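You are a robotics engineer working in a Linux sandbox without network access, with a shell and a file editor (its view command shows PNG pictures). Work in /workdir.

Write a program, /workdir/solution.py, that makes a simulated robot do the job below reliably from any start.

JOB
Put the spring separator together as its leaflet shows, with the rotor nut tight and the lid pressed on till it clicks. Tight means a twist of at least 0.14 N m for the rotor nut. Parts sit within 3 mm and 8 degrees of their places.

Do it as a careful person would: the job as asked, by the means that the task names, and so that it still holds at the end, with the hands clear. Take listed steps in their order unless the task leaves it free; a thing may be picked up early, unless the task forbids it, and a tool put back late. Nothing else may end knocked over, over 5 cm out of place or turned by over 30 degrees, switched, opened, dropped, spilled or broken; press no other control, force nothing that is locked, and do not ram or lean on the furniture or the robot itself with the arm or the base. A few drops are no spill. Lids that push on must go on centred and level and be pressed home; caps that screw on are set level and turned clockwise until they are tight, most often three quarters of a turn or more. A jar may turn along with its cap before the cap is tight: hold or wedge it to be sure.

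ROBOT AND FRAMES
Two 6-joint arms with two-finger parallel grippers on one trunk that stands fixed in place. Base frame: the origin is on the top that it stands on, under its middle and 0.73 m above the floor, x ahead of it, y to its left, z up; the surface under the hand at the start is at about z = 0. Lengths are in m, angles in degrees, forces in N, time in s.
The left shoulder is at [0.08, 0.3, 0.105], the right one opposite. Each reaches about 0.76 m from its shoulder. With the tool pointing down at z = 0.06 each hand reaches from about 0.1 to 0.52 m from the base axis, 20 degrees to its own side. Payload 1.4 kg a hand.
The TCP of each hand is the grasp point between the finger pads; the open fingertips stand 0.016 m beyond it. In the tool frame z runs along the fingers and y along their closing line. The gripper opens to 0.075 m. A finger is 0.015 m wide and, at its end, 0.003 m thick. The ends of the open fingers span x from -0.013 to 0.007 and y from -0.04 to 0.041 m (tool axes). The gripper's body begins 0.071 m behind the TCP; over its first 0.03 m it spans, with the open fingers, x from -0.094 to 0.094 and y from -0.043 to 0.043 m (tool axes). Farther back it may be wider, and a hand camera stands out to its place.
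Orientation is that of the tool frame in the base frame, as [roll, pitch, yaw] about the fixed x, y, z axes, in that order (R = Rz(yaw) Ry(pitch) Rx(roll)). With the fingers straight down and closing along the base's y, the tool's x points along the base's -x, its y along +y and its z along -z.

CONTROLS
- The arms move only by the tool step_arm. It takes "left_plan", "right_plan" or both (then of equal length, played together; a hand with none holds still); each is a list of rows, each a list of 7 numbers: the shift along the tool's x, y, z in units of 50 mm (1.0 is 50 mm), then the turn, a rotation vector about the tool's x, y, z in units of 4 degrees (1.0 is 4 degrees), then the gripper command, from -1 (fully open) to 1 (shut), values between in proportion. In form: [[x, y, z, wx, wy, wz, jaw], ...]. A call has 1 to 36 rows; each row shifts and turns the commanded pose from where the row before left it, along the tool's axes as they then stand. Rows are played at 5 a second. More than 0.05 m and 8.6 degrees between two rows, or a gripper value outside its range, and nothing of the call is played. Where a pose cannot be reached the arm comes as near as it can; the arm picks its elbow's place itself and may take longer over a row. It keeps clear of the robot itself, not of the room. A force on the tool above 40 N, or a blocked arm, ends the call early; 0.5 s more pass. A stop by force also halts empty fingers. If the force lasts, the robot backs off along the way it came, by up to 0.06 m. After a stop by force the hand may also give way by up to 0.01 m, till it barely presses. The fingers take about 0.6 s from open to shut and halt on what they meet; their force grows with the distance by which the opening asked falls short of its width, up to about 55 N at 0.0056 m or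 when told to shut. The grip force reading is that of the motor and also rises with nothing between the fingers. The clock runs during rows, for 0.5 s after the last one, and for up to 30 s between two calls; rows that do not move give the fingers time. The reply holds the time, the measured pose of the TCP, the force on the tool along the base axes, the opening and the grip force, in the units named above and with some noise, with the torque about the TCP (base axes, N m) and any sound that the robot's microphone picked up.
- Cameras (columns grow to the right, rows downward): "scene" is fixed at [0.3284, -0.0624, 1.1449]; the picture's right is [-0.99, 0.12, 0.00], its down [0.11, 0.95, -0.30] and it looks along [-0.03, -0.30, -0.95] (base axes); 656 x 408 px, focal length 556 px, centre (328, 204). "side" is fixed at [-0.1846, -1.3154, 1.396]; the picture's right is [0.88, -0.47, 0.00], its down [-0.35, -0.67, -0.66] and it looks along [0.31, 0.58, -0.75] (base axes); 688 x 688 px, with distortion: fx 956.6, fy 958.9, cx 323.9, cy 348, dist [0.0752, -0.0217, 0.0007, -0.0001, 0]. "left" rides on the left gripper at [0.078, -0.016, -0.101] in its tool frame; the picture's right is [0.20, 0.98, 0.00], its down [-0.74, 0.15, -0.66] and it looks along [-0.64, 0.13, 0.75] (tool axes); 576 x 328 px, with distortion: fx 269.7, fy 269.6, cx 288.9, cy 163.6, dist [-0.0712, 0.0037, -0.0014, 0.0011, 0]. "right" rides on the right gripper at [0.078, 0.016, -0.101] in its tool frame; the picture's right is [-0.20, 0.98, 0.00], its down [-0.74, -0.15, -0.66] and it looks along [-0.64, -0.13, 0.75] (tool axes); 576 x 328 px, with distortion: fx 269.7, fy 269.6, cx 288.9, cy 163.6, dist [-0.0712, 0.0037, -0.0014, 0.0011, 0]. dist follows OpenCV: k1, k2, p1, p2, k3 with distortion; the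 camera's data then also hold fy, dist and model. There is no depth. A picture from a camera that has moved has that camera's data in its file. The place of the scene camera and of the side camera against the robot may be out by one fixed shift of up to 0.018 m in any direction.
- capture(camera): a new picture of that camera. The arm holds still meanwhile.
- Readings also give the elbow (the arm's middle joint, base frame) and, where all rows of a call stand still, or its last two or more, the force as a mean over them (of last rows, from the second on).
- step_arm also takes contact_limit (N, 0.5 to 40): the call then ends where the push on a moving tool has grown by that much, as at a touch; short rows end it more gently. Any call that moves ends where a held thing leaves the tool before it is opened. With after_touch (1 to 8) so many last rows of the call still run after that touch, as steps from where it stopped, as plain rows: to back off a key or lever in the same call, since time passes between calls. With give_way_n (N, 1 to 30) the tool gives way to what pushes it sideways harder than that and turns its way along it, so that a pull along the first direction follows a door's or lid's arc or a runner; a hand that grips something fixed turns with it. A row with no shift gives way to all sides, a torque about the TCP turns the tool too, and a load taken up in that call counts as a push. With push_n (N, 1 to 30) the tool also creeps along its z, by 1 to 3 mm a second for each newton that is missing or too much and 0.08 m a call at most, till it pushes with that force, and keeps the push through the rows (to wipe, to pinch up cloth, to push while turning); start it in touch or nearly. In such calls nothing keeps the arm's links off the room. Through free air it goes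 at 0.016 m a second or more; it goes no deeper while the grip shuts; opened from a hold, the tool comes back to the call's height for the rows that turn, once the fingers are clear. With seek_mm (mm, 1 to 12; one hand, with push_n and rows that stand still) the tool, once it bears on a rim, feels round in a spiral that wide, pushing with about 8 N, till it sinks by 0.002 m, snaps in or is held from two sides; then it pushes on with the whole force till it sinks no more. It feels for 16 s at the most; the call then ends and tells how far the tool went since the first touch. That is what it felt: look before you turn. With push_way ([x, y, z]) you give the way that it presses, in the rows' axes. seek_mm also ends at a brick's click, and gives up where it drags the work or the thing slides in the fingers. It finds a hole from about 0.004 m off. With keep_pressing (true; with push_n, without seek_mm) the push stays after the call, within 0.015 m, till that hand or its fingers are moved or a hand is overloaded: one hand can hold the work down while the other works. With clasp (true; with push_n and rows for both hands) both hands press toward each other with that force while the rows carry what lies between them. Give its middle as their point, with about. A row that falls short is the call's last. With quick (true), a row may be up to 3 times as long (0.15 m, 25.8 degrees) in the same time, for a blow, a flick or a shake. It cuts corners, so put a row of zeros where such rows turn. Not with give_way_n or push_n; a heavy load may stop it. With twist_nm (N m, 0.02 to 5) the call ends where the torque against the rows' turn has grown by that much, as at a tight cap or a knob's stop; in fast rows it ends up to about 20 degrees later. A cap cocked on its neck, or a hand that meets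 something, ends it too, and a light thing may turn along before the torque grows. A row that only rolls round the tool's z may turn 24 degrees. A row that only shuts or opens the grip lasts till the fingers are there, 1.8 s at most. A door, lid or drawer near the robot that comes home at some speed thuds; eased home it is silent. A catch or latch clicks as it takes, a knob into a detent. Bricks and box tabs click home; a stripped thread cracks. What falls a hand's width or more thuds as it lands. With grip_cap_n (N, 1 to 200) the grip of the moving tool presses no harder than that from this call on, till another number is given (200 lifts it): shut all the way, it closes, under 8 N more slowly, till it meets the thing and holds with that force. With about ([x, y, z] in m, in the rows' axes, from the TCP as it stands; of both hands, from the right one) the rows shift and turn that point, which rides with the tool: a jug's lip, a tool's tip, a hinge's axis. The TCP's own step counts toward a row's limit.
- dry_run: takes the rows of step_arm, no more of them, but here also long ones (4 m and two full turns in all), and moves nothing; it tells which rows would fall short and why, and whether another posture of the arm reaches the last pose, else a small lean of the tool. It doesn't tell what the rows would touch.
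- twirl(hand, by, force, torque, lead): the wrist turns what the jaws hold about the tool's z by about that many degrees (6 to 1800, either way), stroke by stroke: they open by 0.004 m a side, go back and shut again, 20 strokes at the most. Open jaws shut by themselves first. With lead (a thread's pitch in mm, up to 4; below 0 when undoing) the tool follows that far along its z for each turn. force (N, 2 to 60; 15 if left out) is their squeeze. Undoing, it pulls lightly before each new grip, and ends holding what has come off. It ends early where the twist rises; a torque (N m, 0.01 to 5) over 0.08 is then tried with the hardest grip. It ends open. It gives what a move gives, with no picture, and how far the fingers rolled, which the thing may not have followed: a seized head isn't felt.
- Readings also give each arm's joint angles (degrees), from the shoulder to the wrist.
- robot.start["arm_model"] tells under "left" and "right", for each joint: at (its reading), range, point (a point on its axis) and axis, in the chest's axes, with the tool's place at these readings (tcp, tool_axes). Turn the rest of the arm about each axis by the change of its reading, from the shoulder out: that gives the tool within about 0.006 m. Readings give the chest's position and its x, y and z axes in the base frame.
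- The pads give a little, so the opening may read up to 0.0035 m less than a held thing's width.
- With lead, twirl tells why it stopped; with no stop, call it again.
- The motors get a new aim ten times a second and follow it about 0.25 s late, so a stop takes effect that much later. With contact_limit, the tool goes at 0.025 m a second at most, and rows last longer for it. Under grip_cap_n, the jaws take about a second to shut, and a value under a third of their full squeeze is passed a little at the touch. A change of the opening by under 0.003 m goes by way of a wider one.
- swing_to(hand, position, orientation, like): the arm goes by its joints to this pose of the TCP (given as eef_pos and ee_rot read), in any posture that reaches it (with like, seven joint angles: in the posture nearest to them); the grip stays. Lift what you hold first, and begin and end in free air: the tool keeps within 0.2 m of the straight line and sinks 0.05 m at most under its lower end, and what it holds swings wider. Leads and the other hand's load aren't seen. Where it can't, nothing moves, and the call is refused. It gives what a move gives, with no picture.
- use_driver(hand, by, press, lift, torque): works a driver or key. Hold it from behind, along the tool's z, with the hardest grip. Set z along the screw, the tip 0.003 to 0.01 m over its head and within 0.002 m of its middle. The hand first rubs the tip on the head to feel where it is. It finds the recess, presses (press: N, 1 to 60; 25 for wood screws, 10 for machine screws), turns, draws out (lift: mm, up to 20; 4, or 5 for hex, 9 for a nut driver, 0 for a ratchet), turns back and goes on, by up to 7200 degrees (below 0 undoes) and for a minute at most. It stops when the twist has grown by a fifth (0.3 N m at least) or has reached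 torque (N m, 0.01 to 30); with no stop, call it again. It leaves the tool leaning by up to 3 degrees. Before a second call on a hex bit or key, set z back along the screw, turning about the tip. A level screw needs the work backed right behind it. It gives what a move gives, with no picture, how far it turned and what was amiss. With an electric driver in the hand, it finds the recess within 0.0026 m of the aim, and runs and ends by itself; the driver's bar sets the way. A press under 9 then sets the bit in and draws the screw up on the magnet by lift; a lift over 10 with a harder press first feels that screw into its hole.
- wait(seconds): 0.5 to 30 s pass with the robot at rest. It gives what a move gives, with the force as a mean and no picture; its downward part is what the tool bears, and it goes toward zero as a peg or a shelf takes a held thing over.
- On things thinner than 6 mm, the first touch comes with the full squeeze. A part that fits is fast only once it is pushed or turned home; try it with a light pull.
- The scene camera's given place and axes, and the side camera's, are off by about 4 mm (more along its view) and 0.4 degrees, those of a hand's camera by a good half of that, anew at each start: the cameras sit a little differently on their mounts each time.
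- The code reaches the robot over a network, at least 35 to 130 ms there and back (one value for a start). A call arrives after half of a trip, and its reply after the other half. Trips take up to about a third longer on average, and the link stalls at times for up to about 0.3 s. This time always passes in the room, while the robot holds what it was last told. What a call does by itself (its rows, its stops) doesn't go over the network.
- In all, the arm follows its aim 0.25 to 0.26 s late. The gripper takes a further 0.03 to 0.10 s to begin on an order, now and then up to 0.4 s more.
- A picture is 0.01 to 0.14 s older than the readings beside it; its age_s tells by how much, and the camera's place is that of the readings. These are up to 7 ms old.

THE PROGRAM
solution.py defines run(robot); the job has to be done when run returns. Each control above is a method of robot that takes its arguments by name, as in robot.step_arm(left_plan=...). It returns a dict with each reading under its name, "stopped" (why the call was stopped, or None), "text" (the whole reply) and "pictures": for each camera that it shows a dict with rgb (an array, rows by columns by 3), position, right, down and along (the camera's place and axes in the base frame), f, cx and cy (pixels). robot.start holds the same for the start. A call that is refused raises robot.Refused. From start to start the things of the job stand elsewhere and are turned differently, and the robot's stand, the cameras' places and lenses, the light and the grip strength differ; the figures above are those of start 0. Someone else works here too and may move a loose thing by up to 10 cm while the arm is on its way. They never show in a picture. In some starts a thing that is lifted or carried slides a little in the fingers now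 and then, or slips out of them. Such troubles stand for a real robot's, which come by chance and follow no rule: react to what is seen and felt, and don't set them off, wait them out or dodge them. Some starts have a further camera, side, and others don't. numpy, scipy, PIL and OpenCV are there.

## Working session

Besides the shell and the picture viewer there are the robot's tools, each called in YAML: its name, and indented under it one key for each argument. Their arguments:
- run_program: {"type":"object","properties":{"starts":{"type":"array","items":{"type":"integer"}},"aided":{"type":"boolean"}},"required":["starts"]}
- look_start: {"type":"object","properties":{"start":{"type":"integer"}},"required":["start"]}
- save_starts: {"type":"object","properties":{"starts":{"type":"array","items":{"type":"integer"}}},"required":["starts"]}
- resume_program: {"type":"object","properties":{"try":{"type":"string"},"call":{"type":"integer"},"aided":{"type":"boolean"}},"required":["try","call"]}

Start 0 reads:
t: 0.0
left_eef_pos: [0.3967, 0.2973, 0.1143]
left_ee_rot: [-179.9, -1.4, 180.0]
left_ft_force: [-0.1, 0.2, -0.3]
left_ft_torque: [0.02, 0.03, 0.02]
left_opening: 0.075
left_gripper_force: 0.0
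left_joint angles: [0.4, 25.7, 0.0, 75.7, 80.0, 89.9, 0.4]
left_elbow: [0.1941, 0.299, 0.343]
right_eef_pos: [0.0844, -0.6434, 0.1197]
right_ee_rot: [-179.9, -0.3, 179.6]
right_ft_force: [-0.3, -0.4, 0.0]
right_ft_torque: [-0.02, 0.01, -0.02]
right_opening: 0.075
right_gripper_force: 0.1
right_joint angles: [-78.6, 17.2, 0.0, 86.0, 76.8, 90.3, -78.1]
right_elbow: [0.0789, -0.3961, 0.357]
chest position: [0.0, 0.0001, 0.1049]
chest axes: [[1.0, 0.0, 0.0], [0.0, 1.0, 0.0], [0.0, 0.0, 1.0]]
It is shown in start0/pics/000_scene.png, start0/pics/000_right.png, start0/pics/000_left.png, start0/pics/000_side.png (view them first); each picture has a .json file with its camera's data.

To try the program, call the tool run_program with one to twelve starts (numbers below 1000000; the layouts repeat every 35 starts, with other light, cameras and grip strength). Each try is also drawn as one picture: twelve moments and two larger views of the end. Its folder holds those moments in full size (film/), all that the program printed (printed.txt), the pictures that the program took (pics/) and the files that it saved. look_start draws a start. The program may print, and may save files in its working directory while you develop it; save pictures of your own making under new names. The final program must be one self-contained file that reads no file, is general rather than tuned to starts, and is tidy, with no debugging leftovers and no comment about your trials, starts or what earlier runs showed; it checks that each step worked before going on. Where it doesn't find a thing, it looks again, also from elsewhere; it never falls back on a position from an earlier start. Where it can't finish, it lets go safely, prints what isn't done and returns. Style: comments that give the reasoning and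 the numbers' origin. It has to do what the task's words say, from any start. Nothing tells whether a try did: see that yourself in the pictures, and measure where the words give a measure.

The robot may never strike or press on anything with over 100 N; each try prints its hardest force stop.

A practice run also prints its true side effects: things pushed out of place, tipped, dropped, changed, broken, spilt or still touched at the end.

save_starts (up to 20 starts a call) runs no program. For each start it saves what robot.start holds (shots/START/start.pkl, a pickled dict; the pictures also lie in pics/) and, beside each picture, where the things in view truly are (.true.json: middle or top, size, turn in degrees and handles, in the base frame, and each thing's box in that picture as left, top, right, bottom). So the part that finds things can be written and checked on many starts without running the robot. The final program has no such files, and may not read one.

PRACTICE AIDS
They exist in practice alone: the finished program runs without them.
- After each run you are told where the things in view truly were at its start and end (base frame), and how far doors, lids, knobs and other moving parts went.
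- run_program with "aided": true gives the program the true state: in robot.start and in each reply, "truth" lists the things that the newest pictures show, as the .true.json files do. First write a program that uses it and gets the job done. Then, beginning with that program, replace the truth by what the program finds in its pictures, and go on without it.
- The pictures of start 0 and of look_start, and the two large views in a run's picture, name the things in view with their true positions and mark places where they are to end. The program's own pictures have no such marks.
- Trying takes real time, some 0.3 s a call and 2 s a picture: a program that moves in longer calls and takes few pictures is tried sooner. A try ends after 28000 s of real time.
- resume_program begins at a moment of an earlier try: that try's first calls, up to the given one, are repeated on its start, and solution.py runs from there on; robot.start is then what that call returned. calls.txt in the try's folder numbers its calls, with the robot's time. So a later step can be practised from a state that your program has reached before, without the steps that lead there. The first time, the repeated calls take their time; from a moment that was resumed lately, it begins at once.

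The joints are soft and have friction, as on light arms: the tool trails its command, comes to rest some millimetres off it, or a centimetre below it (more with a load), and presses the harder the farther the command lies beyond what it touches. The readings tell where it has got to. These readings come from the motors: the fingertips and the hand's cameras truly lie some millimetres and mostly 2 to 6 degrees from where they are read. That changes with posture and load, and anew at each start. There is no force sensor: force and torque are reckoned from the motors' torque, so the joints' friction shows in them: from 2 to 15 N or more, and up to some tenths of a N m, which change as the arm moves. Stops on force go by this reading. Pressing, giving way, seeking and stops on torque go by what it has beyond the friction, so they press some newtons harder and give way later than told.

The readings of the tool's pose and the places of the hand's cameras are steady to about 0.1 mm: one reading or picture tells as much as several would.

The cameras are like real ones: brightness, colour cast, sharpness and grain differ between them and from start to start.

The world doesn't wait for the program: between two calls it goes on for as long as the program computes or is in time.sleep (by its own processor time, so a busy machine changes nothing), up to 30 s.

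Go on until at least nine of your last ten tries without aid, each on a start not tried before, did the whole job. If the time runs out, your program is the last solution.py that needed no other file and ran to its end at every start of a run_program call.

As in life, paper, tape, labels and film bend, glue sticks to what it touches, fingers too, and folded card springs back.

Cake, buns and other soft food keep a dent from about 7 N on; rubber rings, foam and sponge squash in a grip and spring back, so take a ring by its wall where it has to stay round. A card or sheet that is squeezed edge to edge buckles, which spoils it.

```bash
cd /workdir; ls -laR . | head -50; for f in start0/pics/*.json; do echo $f; cat $f; echo; done; nproc; free -g; python3 -c "import cv2, scipy, numpy; print(cv2.__version__, scipy.__version__, numpy.__version__)"; pip list 2>/dev/null
```

```text
.:
total 16
drwxr-xr-x  4 agent agent 4096 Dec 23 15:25 .
drwxr-xr-x 22 root  root  4096 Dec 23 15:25 ..
drwxr-xr-x  2 agent agent 4096 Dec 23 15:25 pics
drwxr-xr-x  3 agent agent 4096 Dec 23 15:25 start0

./pics:
total 8
drwxr-xr-x 2 agent agent 4096 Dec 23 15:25 .
drwxr-xr-x 4 agent agent 4096 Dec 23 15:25 ..

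./start0:
total 12
drwxr-xr-x 3 agent agent 4096 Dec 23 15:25 .
drwxr-xr-x 4 agent agent 4096 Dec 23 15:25 ..
drwxr-xr-x 2 agent agent 4096 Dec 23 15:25 pics

./start0/pics:
total 1516
drwxr-xr-x 2 agent agent   4096 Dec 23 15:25 .
drwxr-xr-x 3 agent agent   4096 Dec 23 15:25 ..
-rw-r--r-- 1 agent agent    277 Jan  1  1970 000_left.json
-rw-r--r-- 1 agent agent 282462 Jan  1  1970 000_left.png
-rw-r--r-- 1 agent agent    279 Jan  1  1970 000_right.json
-rw-r--r-- 1 agent agent 246036 Jan  1  1970 000_right.png
-rw-r--r-- 1 agent agent    199 Jan  1  1970 000_scene.json
-rw-r--r-- 1 agent agent 352856 Jan  1  1970 000_scene.png
-rw-r--r-- 1 agent agent    276 Jan  1  1970 000_side.json
-rw-r--r-- 1 agent agent 635028 Jan  1  1970 000_side.png
start0/pics/000_left.json
{"position": [0.3221, 0.2808, 0.2166], "right": [-0.2018, 0.9794, 0.0036], "down": [0.7531, 0.1528, 0.6399], "along": [0.6261, 0.1319, -0.7684], "f": 269.7, "cx": 288.9, "cy": 163.6, "fy": 269.6, "dist": [-0.0712, 0.0037, -0.0014, 0.0011, 0], "model": "radial", "age_s": 0.027}
start0/pics/000_right.json
{"position": [0.0061, -0.6262, 0.2208], "right": [0.2116, 0.9774, -0.0025], "down": [0.7392, -0.1583, 0.6546], "along": [0.6393, -0.1403, -0.756], "f": 269.7, "cx": 288.9, "cy": 163.6, "fy": 269.6, "dist": [-0.0712, 0.0037, -0.0014, 0.0011, 0], "model": "radial", "age_s": 0.044}
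start0/pics/000_scene.json
{"position": [0.3284, -0.0624, 1.1449], "right": [-0.9934, 0.1151, 0.0], "down": [0.1099, 0.9479, -0.2989], "along": [-0.0344, -0.2969, -0.9543], "f": 555.9, "cx": 328.0, "cy": 204.0, "age_s": 0.022}
start0/pics/000_side.json
{"position": [-0.1846, -1.3154, 1.396], "right": [0.8832, -0.469, 0.0], "down": [-0.3536, -0.6659, -0.6569], "along": [0.3081, 0.5802, -0.754], "f": 956.6, "cx": 323.9, "cy": 348.0, "fy": 958.9, "dist": [0.0752, -0.0217, 0.0007, -0.0001, 0], "model": "radial", "age_s": 0.049}
2
               total        used        free      shared  buff/cache   available
Mem:               3           0           3           0           0           3
Swap:              0           0           0
4.12.0 1.16.1 2.3.5
```

View /workdir/start0/pics/000_scene.png

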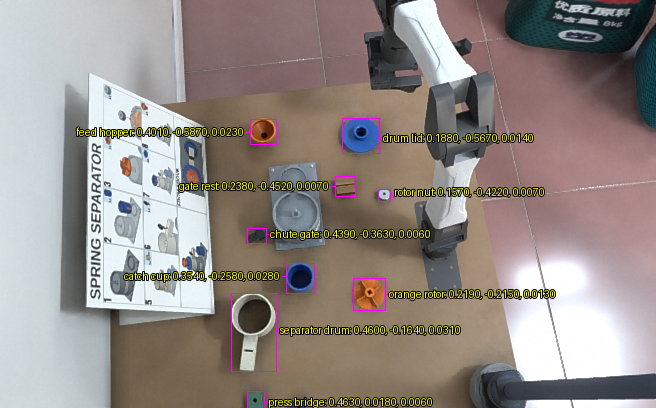

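View /workdir/start0/pics/000_right.png

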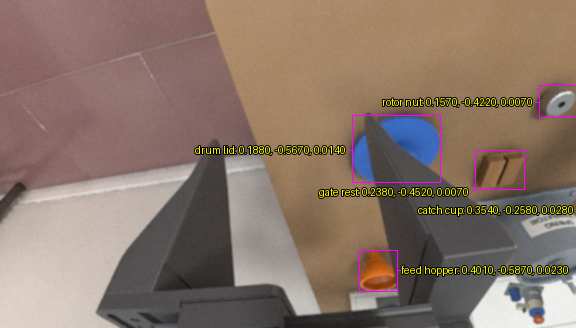

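View /workdir/start0/pics/000_left.png

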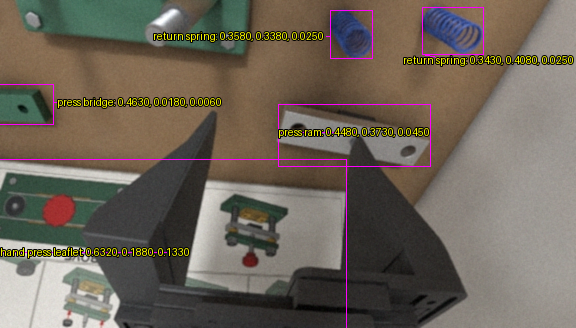

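View /workdir/start0/pics/000_side.png

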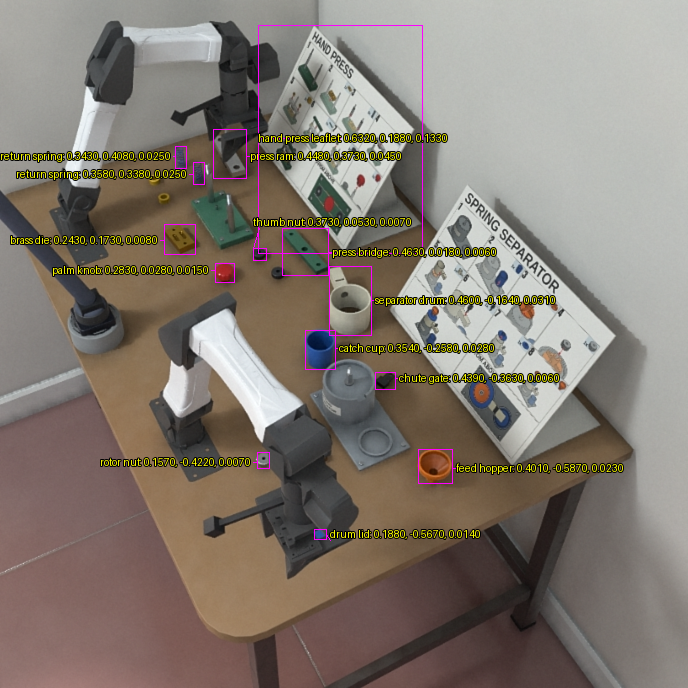

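save_starts:
  starts: [0,1,2,3,4,5,6,7,8,9,10,11,12,13,14,15,16,17,18,19]

```text
shots/0: start.pkl, pics/000_scene.true.json, pics/000_right.true.json, pics/000_left.true.json, pics/000_side.true.json
shots/1: start.pkl, pics/000_scene.true.json, pics/000_right.true.json, pics/000_left.true.json, pics/000_side.true.json
shots/2: start.pkl, pics/000_scene.true.json, pics/000_right.true.json, pics/000_left.true.json, pics/000_side.true.json
shots/3: start.pkl, pics/000_scene.true.json, pics/000_right.true.json, pics/000_left.true.json, pics/000_side.true.json
shots/4: start.pkl, pics/000_scene.true.json, pics/000_right.true.json, pics/000_left.true.json, pics/000_side.true.json
shots/5: start.pkl, pics/000_scene.true.json, pics/000_right.true.json, pics/000_left.true.json, pics/000_side.true.json
shots/6: start.pkl, pics/000_scene.true.json, pics/000_right.true.json, pics/000_left.true.json, pics/000_side.true.json
shots/7: start.pkl, pics/000_scene.true.json, pics/000_right.true.json, pics/000_left.true.json, pics/000_side.true.json
shots/8: start.pkl, pics/000_scene.true.json, pics/000_right.true.json, pics/000_left.true.json, pics/000_side.true.json
shots/9: start.pkl, pics/000_scene.true.json, pics/000_right.true.json, pics/000_left.true.json, pics/000_side.true.json
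shots/10: start.pkl, pics/000_scene.true.json, pics/000_right.true.json, pics/000_left.true.json, pics/000_side.true.json
shots/11: start.pkl, pics/000_scene.true.json, pics/000_right.true.json, pics/000_left.true.json, pics/000_side.true.json
shots/12: start.pkl, pics/000_scene.true.json, pics/000_right.true.json, pics/000_left.true.json, pics/000_side.true.json
shots/13: start.pkl, pics/000_scene.true.json, pics/000_right.true.json, pics/000_left.true.json, pics/000_side.true.json
shots/14: start.pkl, pics/000_scene.true.json, pics/000_right.true.json, pics/000_left.true.json, pics/000_side.true.json
shots/15: start.pkl, pics/000_scene.true.json, pics/000_right.true.json, pics/000_left.true.json, pics/000_side.true.json
shots/16: start.pkl, pics/000_scene.true.json, pics/000_right.true.json, pics/000_left.true.json, pics/000_side.true.json
shots/17: start.pkl, pics/000_scene.true.json, pics/000_right.true.json, pics/000_left.true.json, pics/000_side.true.json
shots/18: start.pkl, pics/000_scene.true.json, pics/000_right.true.json, pics/000_left.true.json, pics/000_side.true.json
shots/19: start.pkl, pics/000_scene.true.json, pics/000_right.true.json, pics/000_left.true.json, pics/000_side.true.json
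```

look_start:
  start: 1

```text
t: 0.0
left_eef_pos: [0.3972, 0.2974, 0.1133]
left_ee_rot: [-179.8, -1.1, -179.9]
left_ft_force: [-0.4, -0.9, -0.2]
left_ft_torque: [-0.02, 0.0, -0.02]
left_opening: 0.075
left_gripper_force: 0.2
left_joint angles: [0.3, 25.6, 0.0, 76.0, 79.5, 89.8, 0.4]
left_elbow: [0.194, 0.2991, 0.343]
right_eef_pos: [0.3977, -0.297, 0.1209]
right_ee_rot: [179.8, -1.7, -180.0]
right_ft_force: [1.3, 0.1, -1.0]
right_ft_torque: [0.02, 0.0, 0.01]
right_opening: 0.075
right_gripper_force: 0.0
right_joint angles: [0.4, 26.4, 0.0, 73.3, 82.1, 89.8, 0.3]
right_elbow: [0.1969, -0.299, 0.342]
chest position: [-0.0001, -0.0001, 0.1052]
chest axes: [[1.0, 0.0, 0.0], [0.0, 1.0, 0.0], [0.0, 0.0, 1.0]]
pictures: runs/002_start1/pics/000_scene.png, runs/002_start1/pics/000_right.png, runs/002_start1/pics/000_left.png, runs/002_start1/pics/000_side.png
```

save_starts:
  starts: [20,21,22,23,24,25,26,27,28,29,30,31,32,33,34]

```text
shots/20: start.pkl, pics/000_scene.true.json, pics/000_right.true.json, pics/000_left.true.json, pics/000_side.true.json
shots/21: start.pkl, pics/000_scene.true.json, pics/000_right.true.json, pics/000_left.true.json, pics/000_side.true.json
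shots/22: start.pkl, pics/000_scene.true.json, pics/000_right.true.json, pics/000_left.true.json, pics/000_side.true.json
shots/23: start.pkl, pics/000_scene.true.json, pics/000_right.true.json, pics/000_left.true.json, pics/000_side.true.json
shots/24: start.pkl, pics/000_scene.true.json, pics/000_right.true.json, pics/000_left.true.json, pics/000_side.true.json
shots/25: start.pkl, pics/000_scene.true.json, pics/000_right.true.json, pics/000_left.true.json, pics/000_side.true.json
shots/26: start.pkl, pics/000_scene.true.json, pics/000_right.true.json, pics/000_left.true.json, pics/000_side.true.json
shots/27: start.pkl, pics/000_scene.true.json, pics/000_right.true.json, pics/000_left.true.json, pics/000_side.true.json
shots/28: start.pkl, pics/000_scene.true.json, pics/000_right.true.json, pics/000_left.true.json, pics/000_side.true.json
shots/29: start.pkl, pics/000_scene.true.json, pics/000_right.true.json, pics/000_left.true.json, pics/000_side.true.json
shots/30: start.pkl, pics/000_scene.true.json, pics/000_right.true.json, pics/000_left.true.json, pics/000_side.true.json
shots/31: start.pkl, pics/000_scene.true.json, pics/000_right.true.json, pics/000_left.true.json, pics/000_side.true.json
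shots/32: start.pkl, pics/000_scene.true.json, pics/000_right.true.json, pics/000_left.true.json, pics/000_side.true.json
shots/33: start.pkl, pics/000_scene.true.json, pics/000_right.true.json, pics/000_left.true.json, pics/000_side.true.json
shots/34: start.pkl, pics/000_scene.true.json, pics/000_right.true.json, pics/000_left.true.json, pics/000_side.true.json
```

```bash
cd /workdir; ls shots/0 shots/0/pics; for c in scene side right left; do echo == $c; cat shots/0/pics/000_$c.true.json; echo; done; python3 -c "
import pickle
s=pickle.load(open('shots/0/start.pkl','rb'))
for k,v in s.items():
    if k=='pictures':
        for c,p in v.items(): print(c,{a:(b if a!='rgb' else b.shape) for a,b in p.items()})
    else: print(k,v)
"
```

```text
shots/0:
pics
start.pkl

shots/0/pics:
000_left.json
000_left.png
000_left.true.json
000_right.json
000_right.png
000_right.true.json
000_scene.json
000_scene.png
000_scene.true.json
000_side.json
000_side.png
000_side.true.json
== scene
{"time_s": 0.0, "things": [{"name": "catch cup", "centre": [0.354, -0.258, 0.028], "size": [0.055, 0.055, 0.055], "yaw": 173.0, "tilt": 0, "foot_top_z": [0.0, 0.055], "box": [286, 263, 314, 293]}, {"name": "orange rotor", "centre": [0.219, -0.215, 0.013], "size": [0.064, 0.064, 0.026], "yaw": 24.0, "tilt": 0, "foot_top_z": [0.0, 0.026], "box": [353, 278, 385, 310]}, {"name": "separator drum", "centre": [0.46, -0.164, 0.031], "size": [0.144, 0.08, 0.062], "yaw": 78.0, "tilt": 0, "foot_top_z": [0.0, 0.062], "box": [231, 293, 276, 371]}, {"name": "chute gate", "centre": [0.439, -0.363, 0.006], "size": [0.012, 0.022, 0.037], "yaw": -162.0, "tilt": 90, "foot_top_z": [0.0, 0.012], "box": [247, 228, 266, 243]}, {"name": "feed hopper", "centre": [0.401, -0.587, 0.023], "size": [0.056, 0.056, 0.046], "yaw":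 -177.0, "tilt": 0, "foot_top_z": [0.0, 0.046], "box": [250, 119, 276, 144]}, {"name": "rotor nut", "centre": [0.157, -0.422, 0.007], "size": [0.025, 0.025, 0.014], "yaw": 117.0, "tilt": 0, "foot_top_z": [0.0, 0.014], "box": [378, 189, 390, 201]}, {"name": "drum lid", "centre": [0.188, -0.567, 0.014], "size": [0.084, 0.084, 0.027], "yaw": -117.0, "tilt": 0, "foot_top_z": [0.0, 0.027], "box": [342, 118, 379, 153]}, {"name": "return spring", "centre": [0.358, 0.338, 0.025], "size": [0.019, 0.019, 0.05], "yaw": 90.0, "tilt": 0, "foot_top_z": [0.0, 0.05]}, {"name": "press ram", "centre": [0.448, 0.373, 0.045], "size": [0.14, 0.032, 0.089], "yaw": -95.0, "tilt": 0, "foot_top_z": [0.0, 0.089]}, {"name": "return spring", "centre": [0.343, 0.408, 0.025], "size": [0.019, 0.019, 0.05], "yaw": 160.0, "tilt": 0, "foot_top_z": [0.0, 0.05]}, {"name": "brass die", "centre": [0.243, 0.173, 0.008], "size": [0.068, 0.036, 0.016], "yaw": -84.0, "tilt": 0, "foot_top_z": [0.0, 0.016]}, {"name": "hand press leaflet", "centre": [0.632, 0.188, 0.133], "size": [0.42, 0.193, 0.265], "yaw": -90.0, "tilt": 0, "foot_top_z": [0.0, 0.265]}, {"name": "thumb nut", "centre": [0.373, 0.053, 0.007], "size": [0.028, 0.028, 0.014], "yaw": 90.0, "tilt": 0, "foot_top_z": [0.0, 0.014]}, {"name": "gate rest", "centre": [0.238, -0.452, 0.007], "size": [0.04, 0.036, 0.014], "yaw": 0.0, "tilt": 0, "foot_top_z": [0.0, 0.014], "box": [335, 176, 355, 196]}, {"name": "press bridge", "centre": [0.463, 0.018, 0.006], "size": [0.14, 0.028, 0.012], "yaw": -86.0, "tilt": 0, "foot_top_z": [0.0, 0.012], "box": [247, 391, 264, 408]}, {"name": "palm knob", "centre": [0.283, 0.028, 0.015], "size": [0.04, 0.04, 0.029], "yaw": 90.0, "tilt": 0, "foot_top_z": [0.0, 0.029]}]}
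== side
{"time_s": 0.0, "things": [{"name": "catch cup", "centre": [0.354, -0.258, 0.028], "size": [0.055, 0.055, 0.055], "yaw": 173.0, "tilt": 0, "foot_top_z": [0.0, 0.055], "box": [305, 330, 335, 369]}, {"name": "orange rotor", "centre": [0.219, -0.215, 0.013], "size": [0.064, 0.064, 0.026], "yaw": 24.0, "tilt": 0, "foot_top_z": [0.0, 0.026]}, {"name": "separator drum", "centre": [0.46, -0.164, 0.031], "size": [0.144, 0.08, 0.062], "yaw": 78.0, "tilt": 0, "foot_top_z": [0.0, 0.062], "box": [329, 266, 371, 335]}, {"name": "chute gate", "centre": [0.439, -0.363, 0.006], "size": [0.012, 0.022, 0.037], "yaw": -162.0, "tilt": 90, "foot_top_z": [0.0, 0.012], "box": [375, 372, 395, 389]}, {"name": "feed hopper", "centre": [0.401, -0.587, 0.023], "size": [0.056, 0.056, 0.046], "yaw": -177.0, "tilt": 0, "foot_top_z": [0.0, 0.046], "box": [418, 449, 452, 483]}, {"name": "rotor nut", "centre": [0.157, -0.422, 0.007], "size": [0.025, 0.025, 0.014], "yaw": 117.0, "tilt": 0, "foot_top_z": [0.0, 0.014], "box": [257, 452, 269, 468]}, {"name": "drum lid", "centre": [0.188, -0.567, 0.014], "size": [0.084, 0.084, 0.027], "yaw": -117.0, "tilt": 0, "foot_top_z": [0.0, 0.027], "box": [314, 529, 326, 539]}, {"name": "return spring", "centre": [0.358, 0.338, 0.025], "size": [0.019, 0.019, 0.05], "yaw": 90.0, "tilt": 0, "foot_top_z": [0.0, 0.05], "box": [193, 162, 204, 184]}, {"name": "press ram", "centre": [0.448, 0.373, 0.045], "size": [0.14, 0.032, 0.089], "yaw": -95.0, "tilt": 0, "foot_top_z": [0.0, 0.089], "box": [213, 129, 246, 178]}, {"name": "return spring", "centre": [0.343, 0.408, 0.025], "size": [0.019, 0.019, 0.05], "yaw": 160.0, "tilt": 0, "foot_top_z": [0.0, 0.05], "box": [175, 146, 186, 168]}, {"name": "brass die", "centre": [0.243, 0.173, 0.008], "size": [0.068, 0.036, 0.016],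 "yaw": -84.0, "tilt": 0, "foot_top_z": [0.0, 0.016], "box": [164, 224, 195, 254]}, {"name": "hand press leaflet", "centre": [0.632, 0.188, 0.133], "size": [0.42, 0.193, 0.265], "yaw": -90.0, "tilt": 0, "foot_top_z": [0.0, 0.265], "box": [258, 25, 422, 253]}, {"name": "thumb nut", "centre": [0.373, 0.053, 0.007], "size": [0.028, 0.028, 0.014], "yaw": 90.0, "tilt": 0, "foot_top_z": [0.0, 0.014], "box": [253, 248, 266, 260]}, {"name": "gate rest", "centre": [0.238, -0.452, 0.007], "size": [0.04, 0.036, 0.014], "yaw": 0.0, "tilt": 0, "foot_top_z": [0.0, 0.014]}, {"name": "press bridge", "centre": [0.463, 0.018, 0.006], "size": [0.14, 0.028, 0.012], "yaw": -86.0, "tilt": 0, "foot_top_z": [0.0, 0.012], "box": [282, 228, 328, 275]}, {"name": "palm knob", "centre": [0.283, 0.028, 0.015], "size": [0.04, 0.04, 0.029], "yaw": 90.0, "tilt": 0, "foot_top_z": [0.0, 0.029], "box": [215, 263, 234, 282]}]}
== right
{"time_s": 0.0, "things": [{"name": "catch cup", "centre": [0.354, -0.258, 0.028], "size": [0.055, 0.055, 0.055], "yaw": 173.0, "tilt": 0, "foot_top_z": [0.0, 0.055], "box": [588, 205, 593, 218]}, {"name": "orange rotor", "centre": [0.219, -0.215, 0.013], "size": [0.064, 0.064, 0.026], "yaw": 24.0, "tilt": 0, "foot_top_z": [0.0, 0.026]}, {"name": "separator drum", "centre": [0.46, -0.164, 0.031], "size": [0.144, 0.08, 0.062], "yaw": 78.0, "tilt": 0, "foot_top_z": [0.0, 0.062]}, {"name": "chute gate", "centre": [0.439, -0.363, 0.006], "size": [0.012, 0.022, 0.037], "yaw": -162.0, "tilt": 90, "foot_top_z": [0.0, 0.012]}, {"name": "feed hopper", "centre": [0.401, -0.587, 0.023], "size": [0.056, 0.056, 0.046], "yaw": -177.0, "tilt": 0, "foot_top_z": [0.0, 0.046], "box": [359, 250, 397, 291]}, {"name": "rotor nut", "centre": [0.157, -0.422, 0.007], "size": [0.025, 0.025, 0.014], "yaw":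 117.0, "tilt": 0, "foot_top_z": [0.0, 0.014], "box": [539, 85, 576, 117]}, {"name": "drum lid", "centre": [0.188, -0.567, 0.014], "size": [0.084, 0.084, 0.027], "yaw": -117.0, "tilt": 0, "foot_top_z": [0.0, 0.027], "box": [352, 115, 440, 182]}, {"name": "return spring", "centre": [0.358, 0.338, 0.025], "size": [0.019, 0.019, 0.05], "yaw": 90.0, "tilt": 0, "foot_top_z": [0.0, 0.05]}, {"name": "press ram", "centre": [0.448, 0.373, 0.045], "size": [0.14, 0.032, 0.089], "yaw": -95.0, "tilt": 0, "foot_top_z": [0.0, 0.089]}, {"name": "return spring", "centre": [0.343, 0.408, 0.025], "size": [0.019, 0.019, 0.05], "yaw": 160.0, "tilt": 0, "foot_top_z": [0.0, 0.05]}, {"name": "brass die", "centre": [0.243, 0.173, 0.008], "size": [0.068, 0.036, 0.016], "yaw": -84.0, "tilt": 0, "foot_top_z": [0.0, 0.016]}, {"name": "hand press leaflet", "centre": [0.632, 0.188, 0.133], "size": [0.42, 0.193, 0.265], "yaw": -90.0, "tilt": 0, "foot_top_z": [0.0, 0.265]}, {"name": "thumb nut", "centre": [0.373, 0.053, 0.007], "size": [0.028, 0.028, 0.014], "yaw": 90.0, "tilt": 0, "foot_top_z": [0.0, 0.014]}, {"name": "gate rest", "centre": [0.238, -0.452, 0.007], "size": [0.04, 0.036, 0.014], "yaw": 0.0, "tilt": 0, "foot_top_z": [0.0, 0.014], "box": [475, 150, 524, 189]}, {"name": "press bridge", "centre": [0.463, 0.018, 0.006], "size": [0.14, 0.028, 0.012], "yaw": -86.0, "tilt": 0, "foot_top_z": [0.0, 0.012]}, {"name": "palm knob", "centre": [0.283, 0.028, 0.015], "size": [0.04, 0.04, 0.029], "yaw": 90.0, "tilt": 0, "foot_top_z": [0.0, 0.029]}]}
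== left
{"time_s": 0.0, "things": [{"name": "catch cup", "centre": [0.354, -0.258, 0.028], "size": [0.055, 0.055, 0.055], "yaw": 173.0, "tilt": 0, "foot_top_z": [0.0, 0.055]}, {"name": "orange rotor", "centre": [0.219, -0.215, 0.013], "size": [0.064, 0.064, 0.026], "yaw": 24.0, "tilt": 0, "foot_top_z": [0.0, 0.026]}, {"name": "separator drum", "centre": [0.46, -0.164, 0.031], "size": [0.144, 0.08, 0.062], "yaw": 78.0, "tilt": 0, "foot_top_z": [0.0, 0.062]}, {"name": "chute gate", "centre": [0.439, -0.363, 0.006], "size": [0.012, 0.022, 0.037], "yaw": -162.0, "tilt": 90, "foot_top_z": [0.0, 0.012]}, {"name": "feed hopper", "centre": [0.401, -0.587, 0.023], "size": [0.056, 0.056, 0.046], "yaw": -177.0, "tilt": 0, "foot_top_z": [0.0, 0.046]}, {"name": "rotor nut", "centre": [0.157, -0.422, 0.007], "size": [0.025, 0.025, 0.014], "yaw": 117.0, "tilt": 0, "foot_top_z": [0.0, 0.014]}, {"name": "drum lid", "centre": [0.188, -0.567, 0.014], "size": [0.084, 0.084, 0.027], "yaw": -117.0, "tilt": 0, "foot_top_z": [0.0, 0.027]}, {"name": "return spring", "centre": [0.358, 0.338, 0.025], "size": [0.019, 0.019, 0.05], "yaw": 90.0, "tilt": 0, "foot_top_z": [0.0, 0.05], "box": [330, 10, 372, 58]}, {"name": "press ram", "centre": [0.448, 0.373, 0.045], "size": [0.14, 0.032, 0.089], "yaw": -95.0, "tilt": 0, "foot_top_z": [0.0, 0.089], "box": [278, 104, 430, 166]}, {"name": "return spring", "centre": [0.343, 0.408, 0.025], "size": [0.019, 0.019, 0.05], "yaw": 160.0, "tilt": 0, "foot_top_z": [0.0, 0.05], "box": [422, 7, 483, 54]}, {"name": "brass die", "centre": [0.243, 0.173, 0.008], "size": [0.068, 0.036, 0.016], "yaw": -84.0, "tilt": 0, "foot_top_z": [0.0, 0.016]}, {"name": "hand press leaflet", "centre": [0.632, 0.188, 0.133], "size": [0.42, 0.193, 0.265], "yaw": -90.0, "tilt": 0, "foot_top_z":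 [0.0, 0.265], "box": [-13, 159, 346, 347]}, {"name": "thumb nut", "centre": [0.373, 0.053, 0.007], "size": [0.028, 0.028, 0.014], "yaw": 90.0, "tilt": 0, "foot_top_z": [0.0, 0.014]}, {"name": "gate rest", "centre": [0.238, -0.452, 0.007], "size": [0.04, 0.036, 0.014], "yaw": 0.0, "tilt": 0, "foot_top_z": [0.0, 0.014]}, {"name": "press bridge", "centre": [0.463, 0.018, 0.006], "size": [0.14, 0.028, 0.012], "yaw": -86.0, "tilt": 0, "foot_top_z": [0.0, 0.012], "box": [-13, 84, 53, 124]}, {"name": "palm knob", "centre": [0.283, 0.028, 0.015], "size": [0.04, 0.04, 0.029], "yaw": 90.0, "tilt": 0, "foot_top_z": [0.0, 0.029]}]}
stopped None
text t: 0.0
left_eef_pos: [0.3967, 0.2973, 0.1143]
left_ee_rot: [-179.9, -1.4, 180.0]
left_ft_force: [-0.1, 0.2, -0.3]
left_ft_torque: [0.02, 0.03, 0.02]
left_opening: 0.075
left_gripper_force: 0.0
left_joint angles: [0.4, 25.7, 0.0, 75.7, 80.0, 89.9, 0.4]
left_elbow: [0.1941, 0.299, 0.343]
right_eef_pos: [0.0844, -0.6434, 0.1197]
right_ee_rot: [-179.9, -0.3, 179.6]
right_ft_force: [-0.3, -0.4, 0.0]
right_ft_torque: [-0.02, 0.01, -0.02]
right_opening: 0.075
right_gripper_force: 0.1
right_joint angles: [-78.6, 17.2, 0.0, 86.0, 76.8, 90.3, -78.1]
right_elbow: [0.0789, -0.3961, 0.357]
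chest position: [0.0, 0.0001, 0.1049]
chest axes: [[1.0, 0.0, 0.0], [0.0, 1.0, 0.0], [0.0, 0.0, 1.0]]
t 0.0
left_eef_pos [0.3967, 0.2973, 0.1143]
left_ee_rot [-179.9, -1.4, 180.0]
left_ft_force [-0.1, 0.2, -0.3]
left_ft_torque [0.02, 0.03, 0.02]
left_opening 0.075
left_gripper_force 0.0
left_joint angles [0.4, 25.7, 0.0, 75.7, 80.0, 89.9, 0.4]
left_elbow [0.1941, 0.299, 0.343]
right_eef_pos [0.0844, -0.6434, 0.1197]
right_ee_rot [-179.9, -0.3, 179.6]
right_ft_force [-0.3, -0.4, 0.0]
right_ft_torque [-0.02, 0.01, -0.02]
right_opening 0.075
right_gripper_force 0.1
right_joint angles [-78.6, 17.2, 0.0, 86.0, 76.8, 90.3, -78.1]
right_elbow [0.0789, -0.3961, 0.357]
chest position [0.0, 0.0001, 0.1049]
chest axes [[1.0, 0.0, 0.0], [0.0, 1.0, 0.0], [0.0, 0.0, 1.0]]
scene {'position': array([ 0.3284, -0.0624,  1.1449]), 'right': array([-0.9934,  0.1151,  0.    ]), 'down': array([ 0.1099,  0.9479, -0.2989]), 'along': array([-0.0344, -0.2969, -0.9543]), 'f': 555.9, 'cx': 328.0, 'cy': 204.0, 'age_s': 0.022, 'rgb': (408, 656, 3)}
right {'position': array([ 0.0061, -0.6262,  0.2208]), 'right': array([ 0.2116,  0.9774, -0.0025]), 'down': array([ 0.7392, -0.1583,  0.6546]), 'along': array([ 0.6393, -0.1403, -0.756 ]), 'f': 269.7, 'cx': 288.9, 'cy': 163.6, 'fy': 269.6, 'dist': array([-0.0712,  0.0037, -0.0014,  0.0011,  0.    ]), 'model': 'radial', 'age_s': 0.044, 'rgb': (328, 576, 3)}
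left {'position': array([0.3221, 0.2808, 0.2166]), 'right': array([-0.2018,  0.9794,  0.0036]), 'down': array([0.7531, 0.1528, 0.6399]), 'along': array([ 0.6261,  0.1319, -0.7684]), 'f': 269.7, 'cx': 288.9, 'cy': 163.6, 'fy': 269.6, 'dist': array([-0.0712,  0.0037, -0.0014,  0.0011,  0.    ]), 'model': 'radial', 'age_s': 0.027, 'rgb': (328, 576, 3)}
side {'position': array([-0.1846, -1.3154,  1.396 ]), 'right': array([ 0.8832, -0.469 ,  0.    ]), 'down': array([-0.3536, -0.6659, -0.6569]), 'along': array([ 0.3081,  0.5802, -0.754 ]), 'f': 956.6, 'cx': 323.9, 'cy': 348.0, 'fy': 958.9, 'dist': array([ 0.0752, -0.0217,  0.0007, -0.0001,  0.    ]), 'model': 'radial', 'age_s': 0.049, 'rgb': (688, 688, 3)}
arm_model {'left': {'at': [0.37, 25.69, 0.0, 75.67, 80.02, 89.92, 0.37], 'range': [[-148.0, 173.0], [-88.0, 118.0], [0.0, 0.0], [2.0, 175.0], [-88.0, 88.0], [2.0, 178.0], [-118.0, 118.0]], 'point': [[0.06, 0.3, -0.0409], [0.08, 0.2998, 0.0], [0.08, 0.2998, 0.0], [0.1944, 0.2991, 0.2379], [0.4465, 0.2975, 0.2485], [0.4842, 0.2973, 0.1736], [0.4438, 0.2975, 0.1392]], 'axis': [[0.0, 0.0, -1.0], [0.0065, 1.0, 0.0], [0.0, 0.0, 0.0], [0.0065, 1.0, 0.0], [0.0065, 1.0, 0.0], [0.9997, -0.0065, -0.0242], [0.0242, 0.0013, 0.9997]], 'slides': [False, False, False, False, False, False, False], 'tcp': [0.3967, 0.2973, 0.0093], 'tool_axes': [[-0.9997, 0.0, 0.0242], [0.0, 1.0, -0.0013], [-0.0242, -0.0013, -0.9997]]}, 'right': {'at': [-78.58, 17.19, 0.0, 85.96, 76.78, 90.3, -78.15], 'range': [[-148.0, 173.0], [-88.0, 118.0], [0.0, 0.0], [2.0, 175.0], [-88.0, 88.0], [2.0, 178.0], [-118.0, 118.0]], 'point': [[0.06, -0.3, -0.0409], [0.064, -0.3196, 0.0], [0.064, -0.3196, 0.0], [0.0794, -0.3961, 0.2522], [0.1294, -0.6433, 0.2549], [0.1372, -0.6821, 0.181], [0.1292, -0.6435, 0.1456]], 'axis': [[0.0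, 0.0, 1.0], [0.9802, 0.1981, 0.0], [0.0, 0.0, 0.0], [0.9802, 0.1981, 0.0], [0.9802, 0.1981, 0.0], [-0.1981, 0.9802, -0.0013], [-0.0048, -0.0023, -1.0]], 'slides': [False, False, False, False, False, False, False], 'tcp': [0.0846, -0.6434, 0.0148], 'tool_axes': [[-1.0, 0.0075, 0.0048], [0.0074, 1.0, -0.0023], [-0.0048, -0.0023, -1.0]]}}
```

```bash
cd /workdir; mkdir -p dev; cat > dev/mont.py <<'EOF'
import sys, cv2, numpy as np
def mont(files, out, cols=3, scale=1.0, labels=None):
    ims=[cv2.imread(f) if isinstance(f,str) else f for f in files]
    ims=[cv2.resize(i,None,fx=scale,fy=scale,interpolation=cv2.INTER_AREA if scale<1 else cv2.INTER_CUBIC) for i in ims]
    h=max(i.shape[0] for i in ims); w=max(i.shape[1] for i in ims)
    rows=(len(ims)+cols-1)//cols
    M=np.zeros((rows*h,cols*w,3),np.uint8)
    for k,i in enumerate(ims):
        r,c=divmod(k,cols); M[r*h:r*h+i.shape[0],c*w:c*w+i.shape[1]]=i
        if labels: cv2.putText(M,str(labels[k]),(c*w+4,r*h+18),cv2.FONT_HERSHEY_SIMPLEX,0.6,(0,255,255),2)
    cv2.imwrite(out,M)
EOF
python3 - <<'EOF'
import sys; sys.path.insert(0,'dev')
from mont import *
for g in range(3):
    ks=list(range(g*12,min(35,g*12+12)))
    mont([f'shots/{k}/pics/000_scene.png' for k in ks],f'dev/sc{g}.png',3,1.0,ks)
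import pickle, json
for k in range(35):
    s=pickle.load(open(f'shots/{k}/start.pkl','rb'))
    p=s['pictures']['scene']
    print(k,list(s['pictures']),p['rgb'].shape,p['position'],p['along'],p['f'],s['right_eef_pos'],s['left_eef_pos'])
EOF
```

```text
0 ['scene', 'right', 'left', 'side'] (408, 656, 3) [ 0.3284 -0.0624  1.1449] [-0.0344 -0.2969 -0.9543] 555.9 [0.0844, -0.6434, 0.1197] [0.3967, 0.2973, 0.1143]
1 ['scene', 'right', 'left', 'side'] (408, 656, 3) [0.053  0.2023 1.0075] [ 0.2149 -0.3635 -0.9065] 560.5 [0.3977, -0.297, 0.1209] [0.3972, 0.2974, 0.1133]
2 ['scene', 'right', 'left', 'side'] (408, 656, 3) [-0.0128  0.0881  1.042 ] [ 0.2892 -0.1399 -0.947 ] 466.9 [0.3989, -0.2968, 0.1277] [0.3971, 0.2967, 0.1265]
3 ['scene', 'right', 'left', 'side'] (408, 656, 3) [-0.0831 -0.0603  1.3085] [ 0.2657  0.0296 -0.9636] 560.5 [0.3984, -0.2972, 0.1189] [0.3972, 0.2968, 0.102]
4 ['scene', 'right', 'left', 'side'] (408, 656, 3) [0.119  0.0547 1.038 ] [ 0.1452 -0.2022 -0.9685] 529.1 [0.3976, -0.2969, 0.1214] [0.3955, 0.2969, 0.114]
5 ['scene', 'right', 'left', 'side'] (408, 656, 3) [0.072  0.0885 0.9975] [ 0.2759 -0.1874 -0.9428] 560.5 [0.3972, -0.2966, 0.1244] [0.3955, 0.2974, 0.1182]
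6 ['scene', 'right', 'left', 'side'] (408, 656, 3) [-0.0137  0.3287  1.3054] [ 0.2178 -0.3514 -0.9106] 560.5 [0.3976, -0.2971, 0.1211] [0.3981, 0.2965, 0.1142]
7 ['scene', 'right', 'left', 'side'] (408, 656, 3) [ 0.1435 -0.0899  1.1784] [ 0.0376 -0.1501 -0.9879] 348.9 [0.3997, -0.2969, 0.1278] [0.3953, 0.2968, 0.127]
8 ['scene', 'right', 'left', 'side'] (408, 656, 3) [-0.1726  0.1043  1.363 ] [ 0.2923 -0.1368 -0.9465] 560.5 [0.3972, -0.2974, 0.1209] [0.3973, 0.297, 0.1135]
9 ['scene', 'right', 'left', 'side'] (408, 656, 3) [ 0.0687 -0.0574  1.0392] [ 0.1419 -0.0143 -0.9898] 390.7 [0.3974, -0.297, 0.121] [0.3979, 0.2969, 0.1142]
10 ['scene', 'right', 'left', 'side'] (408, 656, 3) [0.0402 0.0762 0.9949] [ 0.2298 -0.1561 -0.9606] 491.5 [0.3982, -0.2974, 0.1206] [0.395, 0.2968, 0.1149]
11 ['scene', 'right', 'left', 'side'] (408, 656, 3) [0.0313 0.2312 1.0079] [ 0.1501 -0.3729 -0.9157] 560.5 [0.3985, -0.297, 0.1205] [0.398, 0.2969, 0.1109]
12 ['scene', 'right', 'left', 'side'] (408, 656, 3) [-0.0142 -0.0049  1.0548] [ 0.1488 -0.0174 -0.9887] 393.2 [0.398, -0.297, 0.12] [0.396, 0.2967, 0.1133]
13 ['scene', 'right', 'left', 'side'] (408, 656, 3) [0.0822 0.2999 1.0067] [ 0.1418 -0.4425 -0.8855] 560.5 [0.3977, -0.297, 0.1212] [0.3981, 0.2968, 0.114]
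14 ['scene', 'right', 'left', 'side'] (408, 656, 3) [ 0.0775 -0.0363  0.9985] [ 1.967e-01 -2.000e-04 -9.805e-01] 491.7 [0.3979, -0.297, 0.1196] [0.3948, 0.297, 0.1135]
15 ['scene', 'right', 'left', 'side'] (408, 656, 3) [-5.0000e-04 -1.3810e-01  1.0258e+00] [ 0.2682 -0.0167 -0.9632] 354.1 [0.3974, -0.297, 0.1207] [0.3981, 0.297, 0.113]
16 ['scene', 'right', 'left', 'side'] (408, 656, 3) [ 0.0554 -0.1386  0.9271] [ 0.2735  0.1432 -0.9511] 466.2 [0.3985, -0.2971, 0.1192] [0.3969, 0.2971, 0.1122]
17 ['scene', 'right', 'left', 'side'] (408, 656, 3) [0.0269 0.2602 1.0091] [ 0.2017 -0.3741 -0.9052] 522.5 [0.3988, -0.297, 0.1191] [0.3984, 0.2972, 0.112]
18 ['scene', 'right', 'left', 'side'] (408, 656, 3) [-0.0826 -0.087   1.4362] [ 0.2699 -0.04   -0.9621] 560.5 [0.3983, -0.2975, 0.1256] [0.3981, 0.2969, 0.121]
19 ['scene', 'right', 'left', 'side'] (408, 656, 3) [-0.0955  0.0387  0.9816] [ 0.3844 -0.2493 -0.8889] 560.5 [0.3973, -0.2976, 0.1212] [0.3988, 0.2969, 0.1131]
20 ['scene', 'right', 'left', 'side'] (408, 656, 3) [0.2634 0.2399 1.0333] [ 0.0072 -0.437  -0.8995] 560.5 [0.3979, -0.2966, 0.1207] [0.3973, 0.2972, 0.1133]
21 ['scene', 'right', 'left', 'side'] (408, 656, 3) [0.1013 0.0132 1.0321] [ 0.2607 -0.055  -0.9639] 560.5 [0.3981, -0.2968, 0.1205] [0.3976, 0.2969, 0.1017]
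22 ['scene', 'right', 'left', 'side'] (408, 656, 3) [0.1128 0.169  1.0688] [ 0.023  -0.2858 -0.958 ] 560.5 [0.3981, -0.2971, 0.1203] [0.3989, 0.2974, 0.1116]
23 ['scene', 'right', 'left', 'side'] (408, 656, 3) [ 0.0202 -0.0627  1.0701] [ 0.1973  0.0088 -0.9803] 458.6 [0.3979, -0.297, 0.1194] [0.3974, 0.2973, 0.1115]
24 ['scene', 'right', 'left', 'side'] (408, 656, 3) [0.1379 0.2356 1.0129] [ 0.1275 -0.3869 -0.9133] 560.5 [0.3978, -0.297, 0.1201] [0.3974, 0.2968, 0.1129]
25 ['scene', 'right', 'left', 'side'] (408, 656, 3) [ 0.0575 -0.0763  1.1157] [ 0.2254 -0.046  -0.9732] 529.2 [0.1874, -0.6277, 0.12] [0.3981, 0.2968, 0.1134]
26 ['scene', 'right', 'left', 'side'] (408, 656, 3) [ 2.04e-02 -6.00e-04  9.70e-01] [ 0.3415 -0.0485 -0.9386] 560.5 [0.3979, -0.297, 0.1205] [0.3982, 0.2971, 0.1136]
27 ['scene', 'right', 'left', 'side'] (408, 656, 3) [0.084  0.0384 0.9819] [ 0.3046 -0.1191 -0.945 ] 560.5 [0.3978, -0.297, 0.1212] [0.3982, 0.2967, 0.1135]
28 ['scene', 'right', 'left', 'side'] (408, 656, 3) [0.1501 0.0757 0.9775] [ 0.1537 -0.1337 -0.979 ] 508.7 [0.3986, -0.2973, 0.1285] [0.3975, 0.297, 0.126]
29 ['scene', 'right', 'left', 'side'] (408, 656, 3) [-0.0123 -0.0663  1.1057] [ 0.3008 -0.0999 -0.9484] 560.5 [0.1874, -0.628, 0.1207] [0.3983, 0.2968, 0.1148]
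30 ['scene', 'right', 'left', 'side'] (408, 656, 3) [0.0246 0.0333 0.9814] [ 0.3262 -0.1613 -0.9315] 560.5 [0.398, -0.2978, 0.1203] [0.3985, 0.2967, 0.1121]
31 ['scene', 'right', 'left', 'side'] (408, 656, 3) [0.3163 0.0288 0.9979] [-0.0811 -0.0452 -0.9957] 471.5 [0.3975, -0.2969, 0.1212] [0.3972, 0.2969, 0.1142]
32 ['scene', 'right', 'left', 'side'] (408, 656, 3) [-0.0153  0.2687  0.9999] [ 0.2497 -0.4108 -0.8769] 560.5 [0.3975, -0.298, 0.1208] [0.3981, 0.2968, 0.1143]
33 ['scene', 'right', 'left', 'side'] (408, 656, 3) [ 0.0804 -0.0822  1.1065] [ 0.2163 -0.0293 -0.9759] 531.1 [0.1868, -0.6278, 0.1189] [0.3984, 0.2969, 0.1116]
34 ['scene', 'right', 'left', 'side'] (408, 656, 3) [-0.0015 -0.0476  0.9813] [ 0.2689  0.006  -0.9631] 543.0 [0.398, -0.2965, 0.119] [0.3968, 0.2967, 0.105]
```

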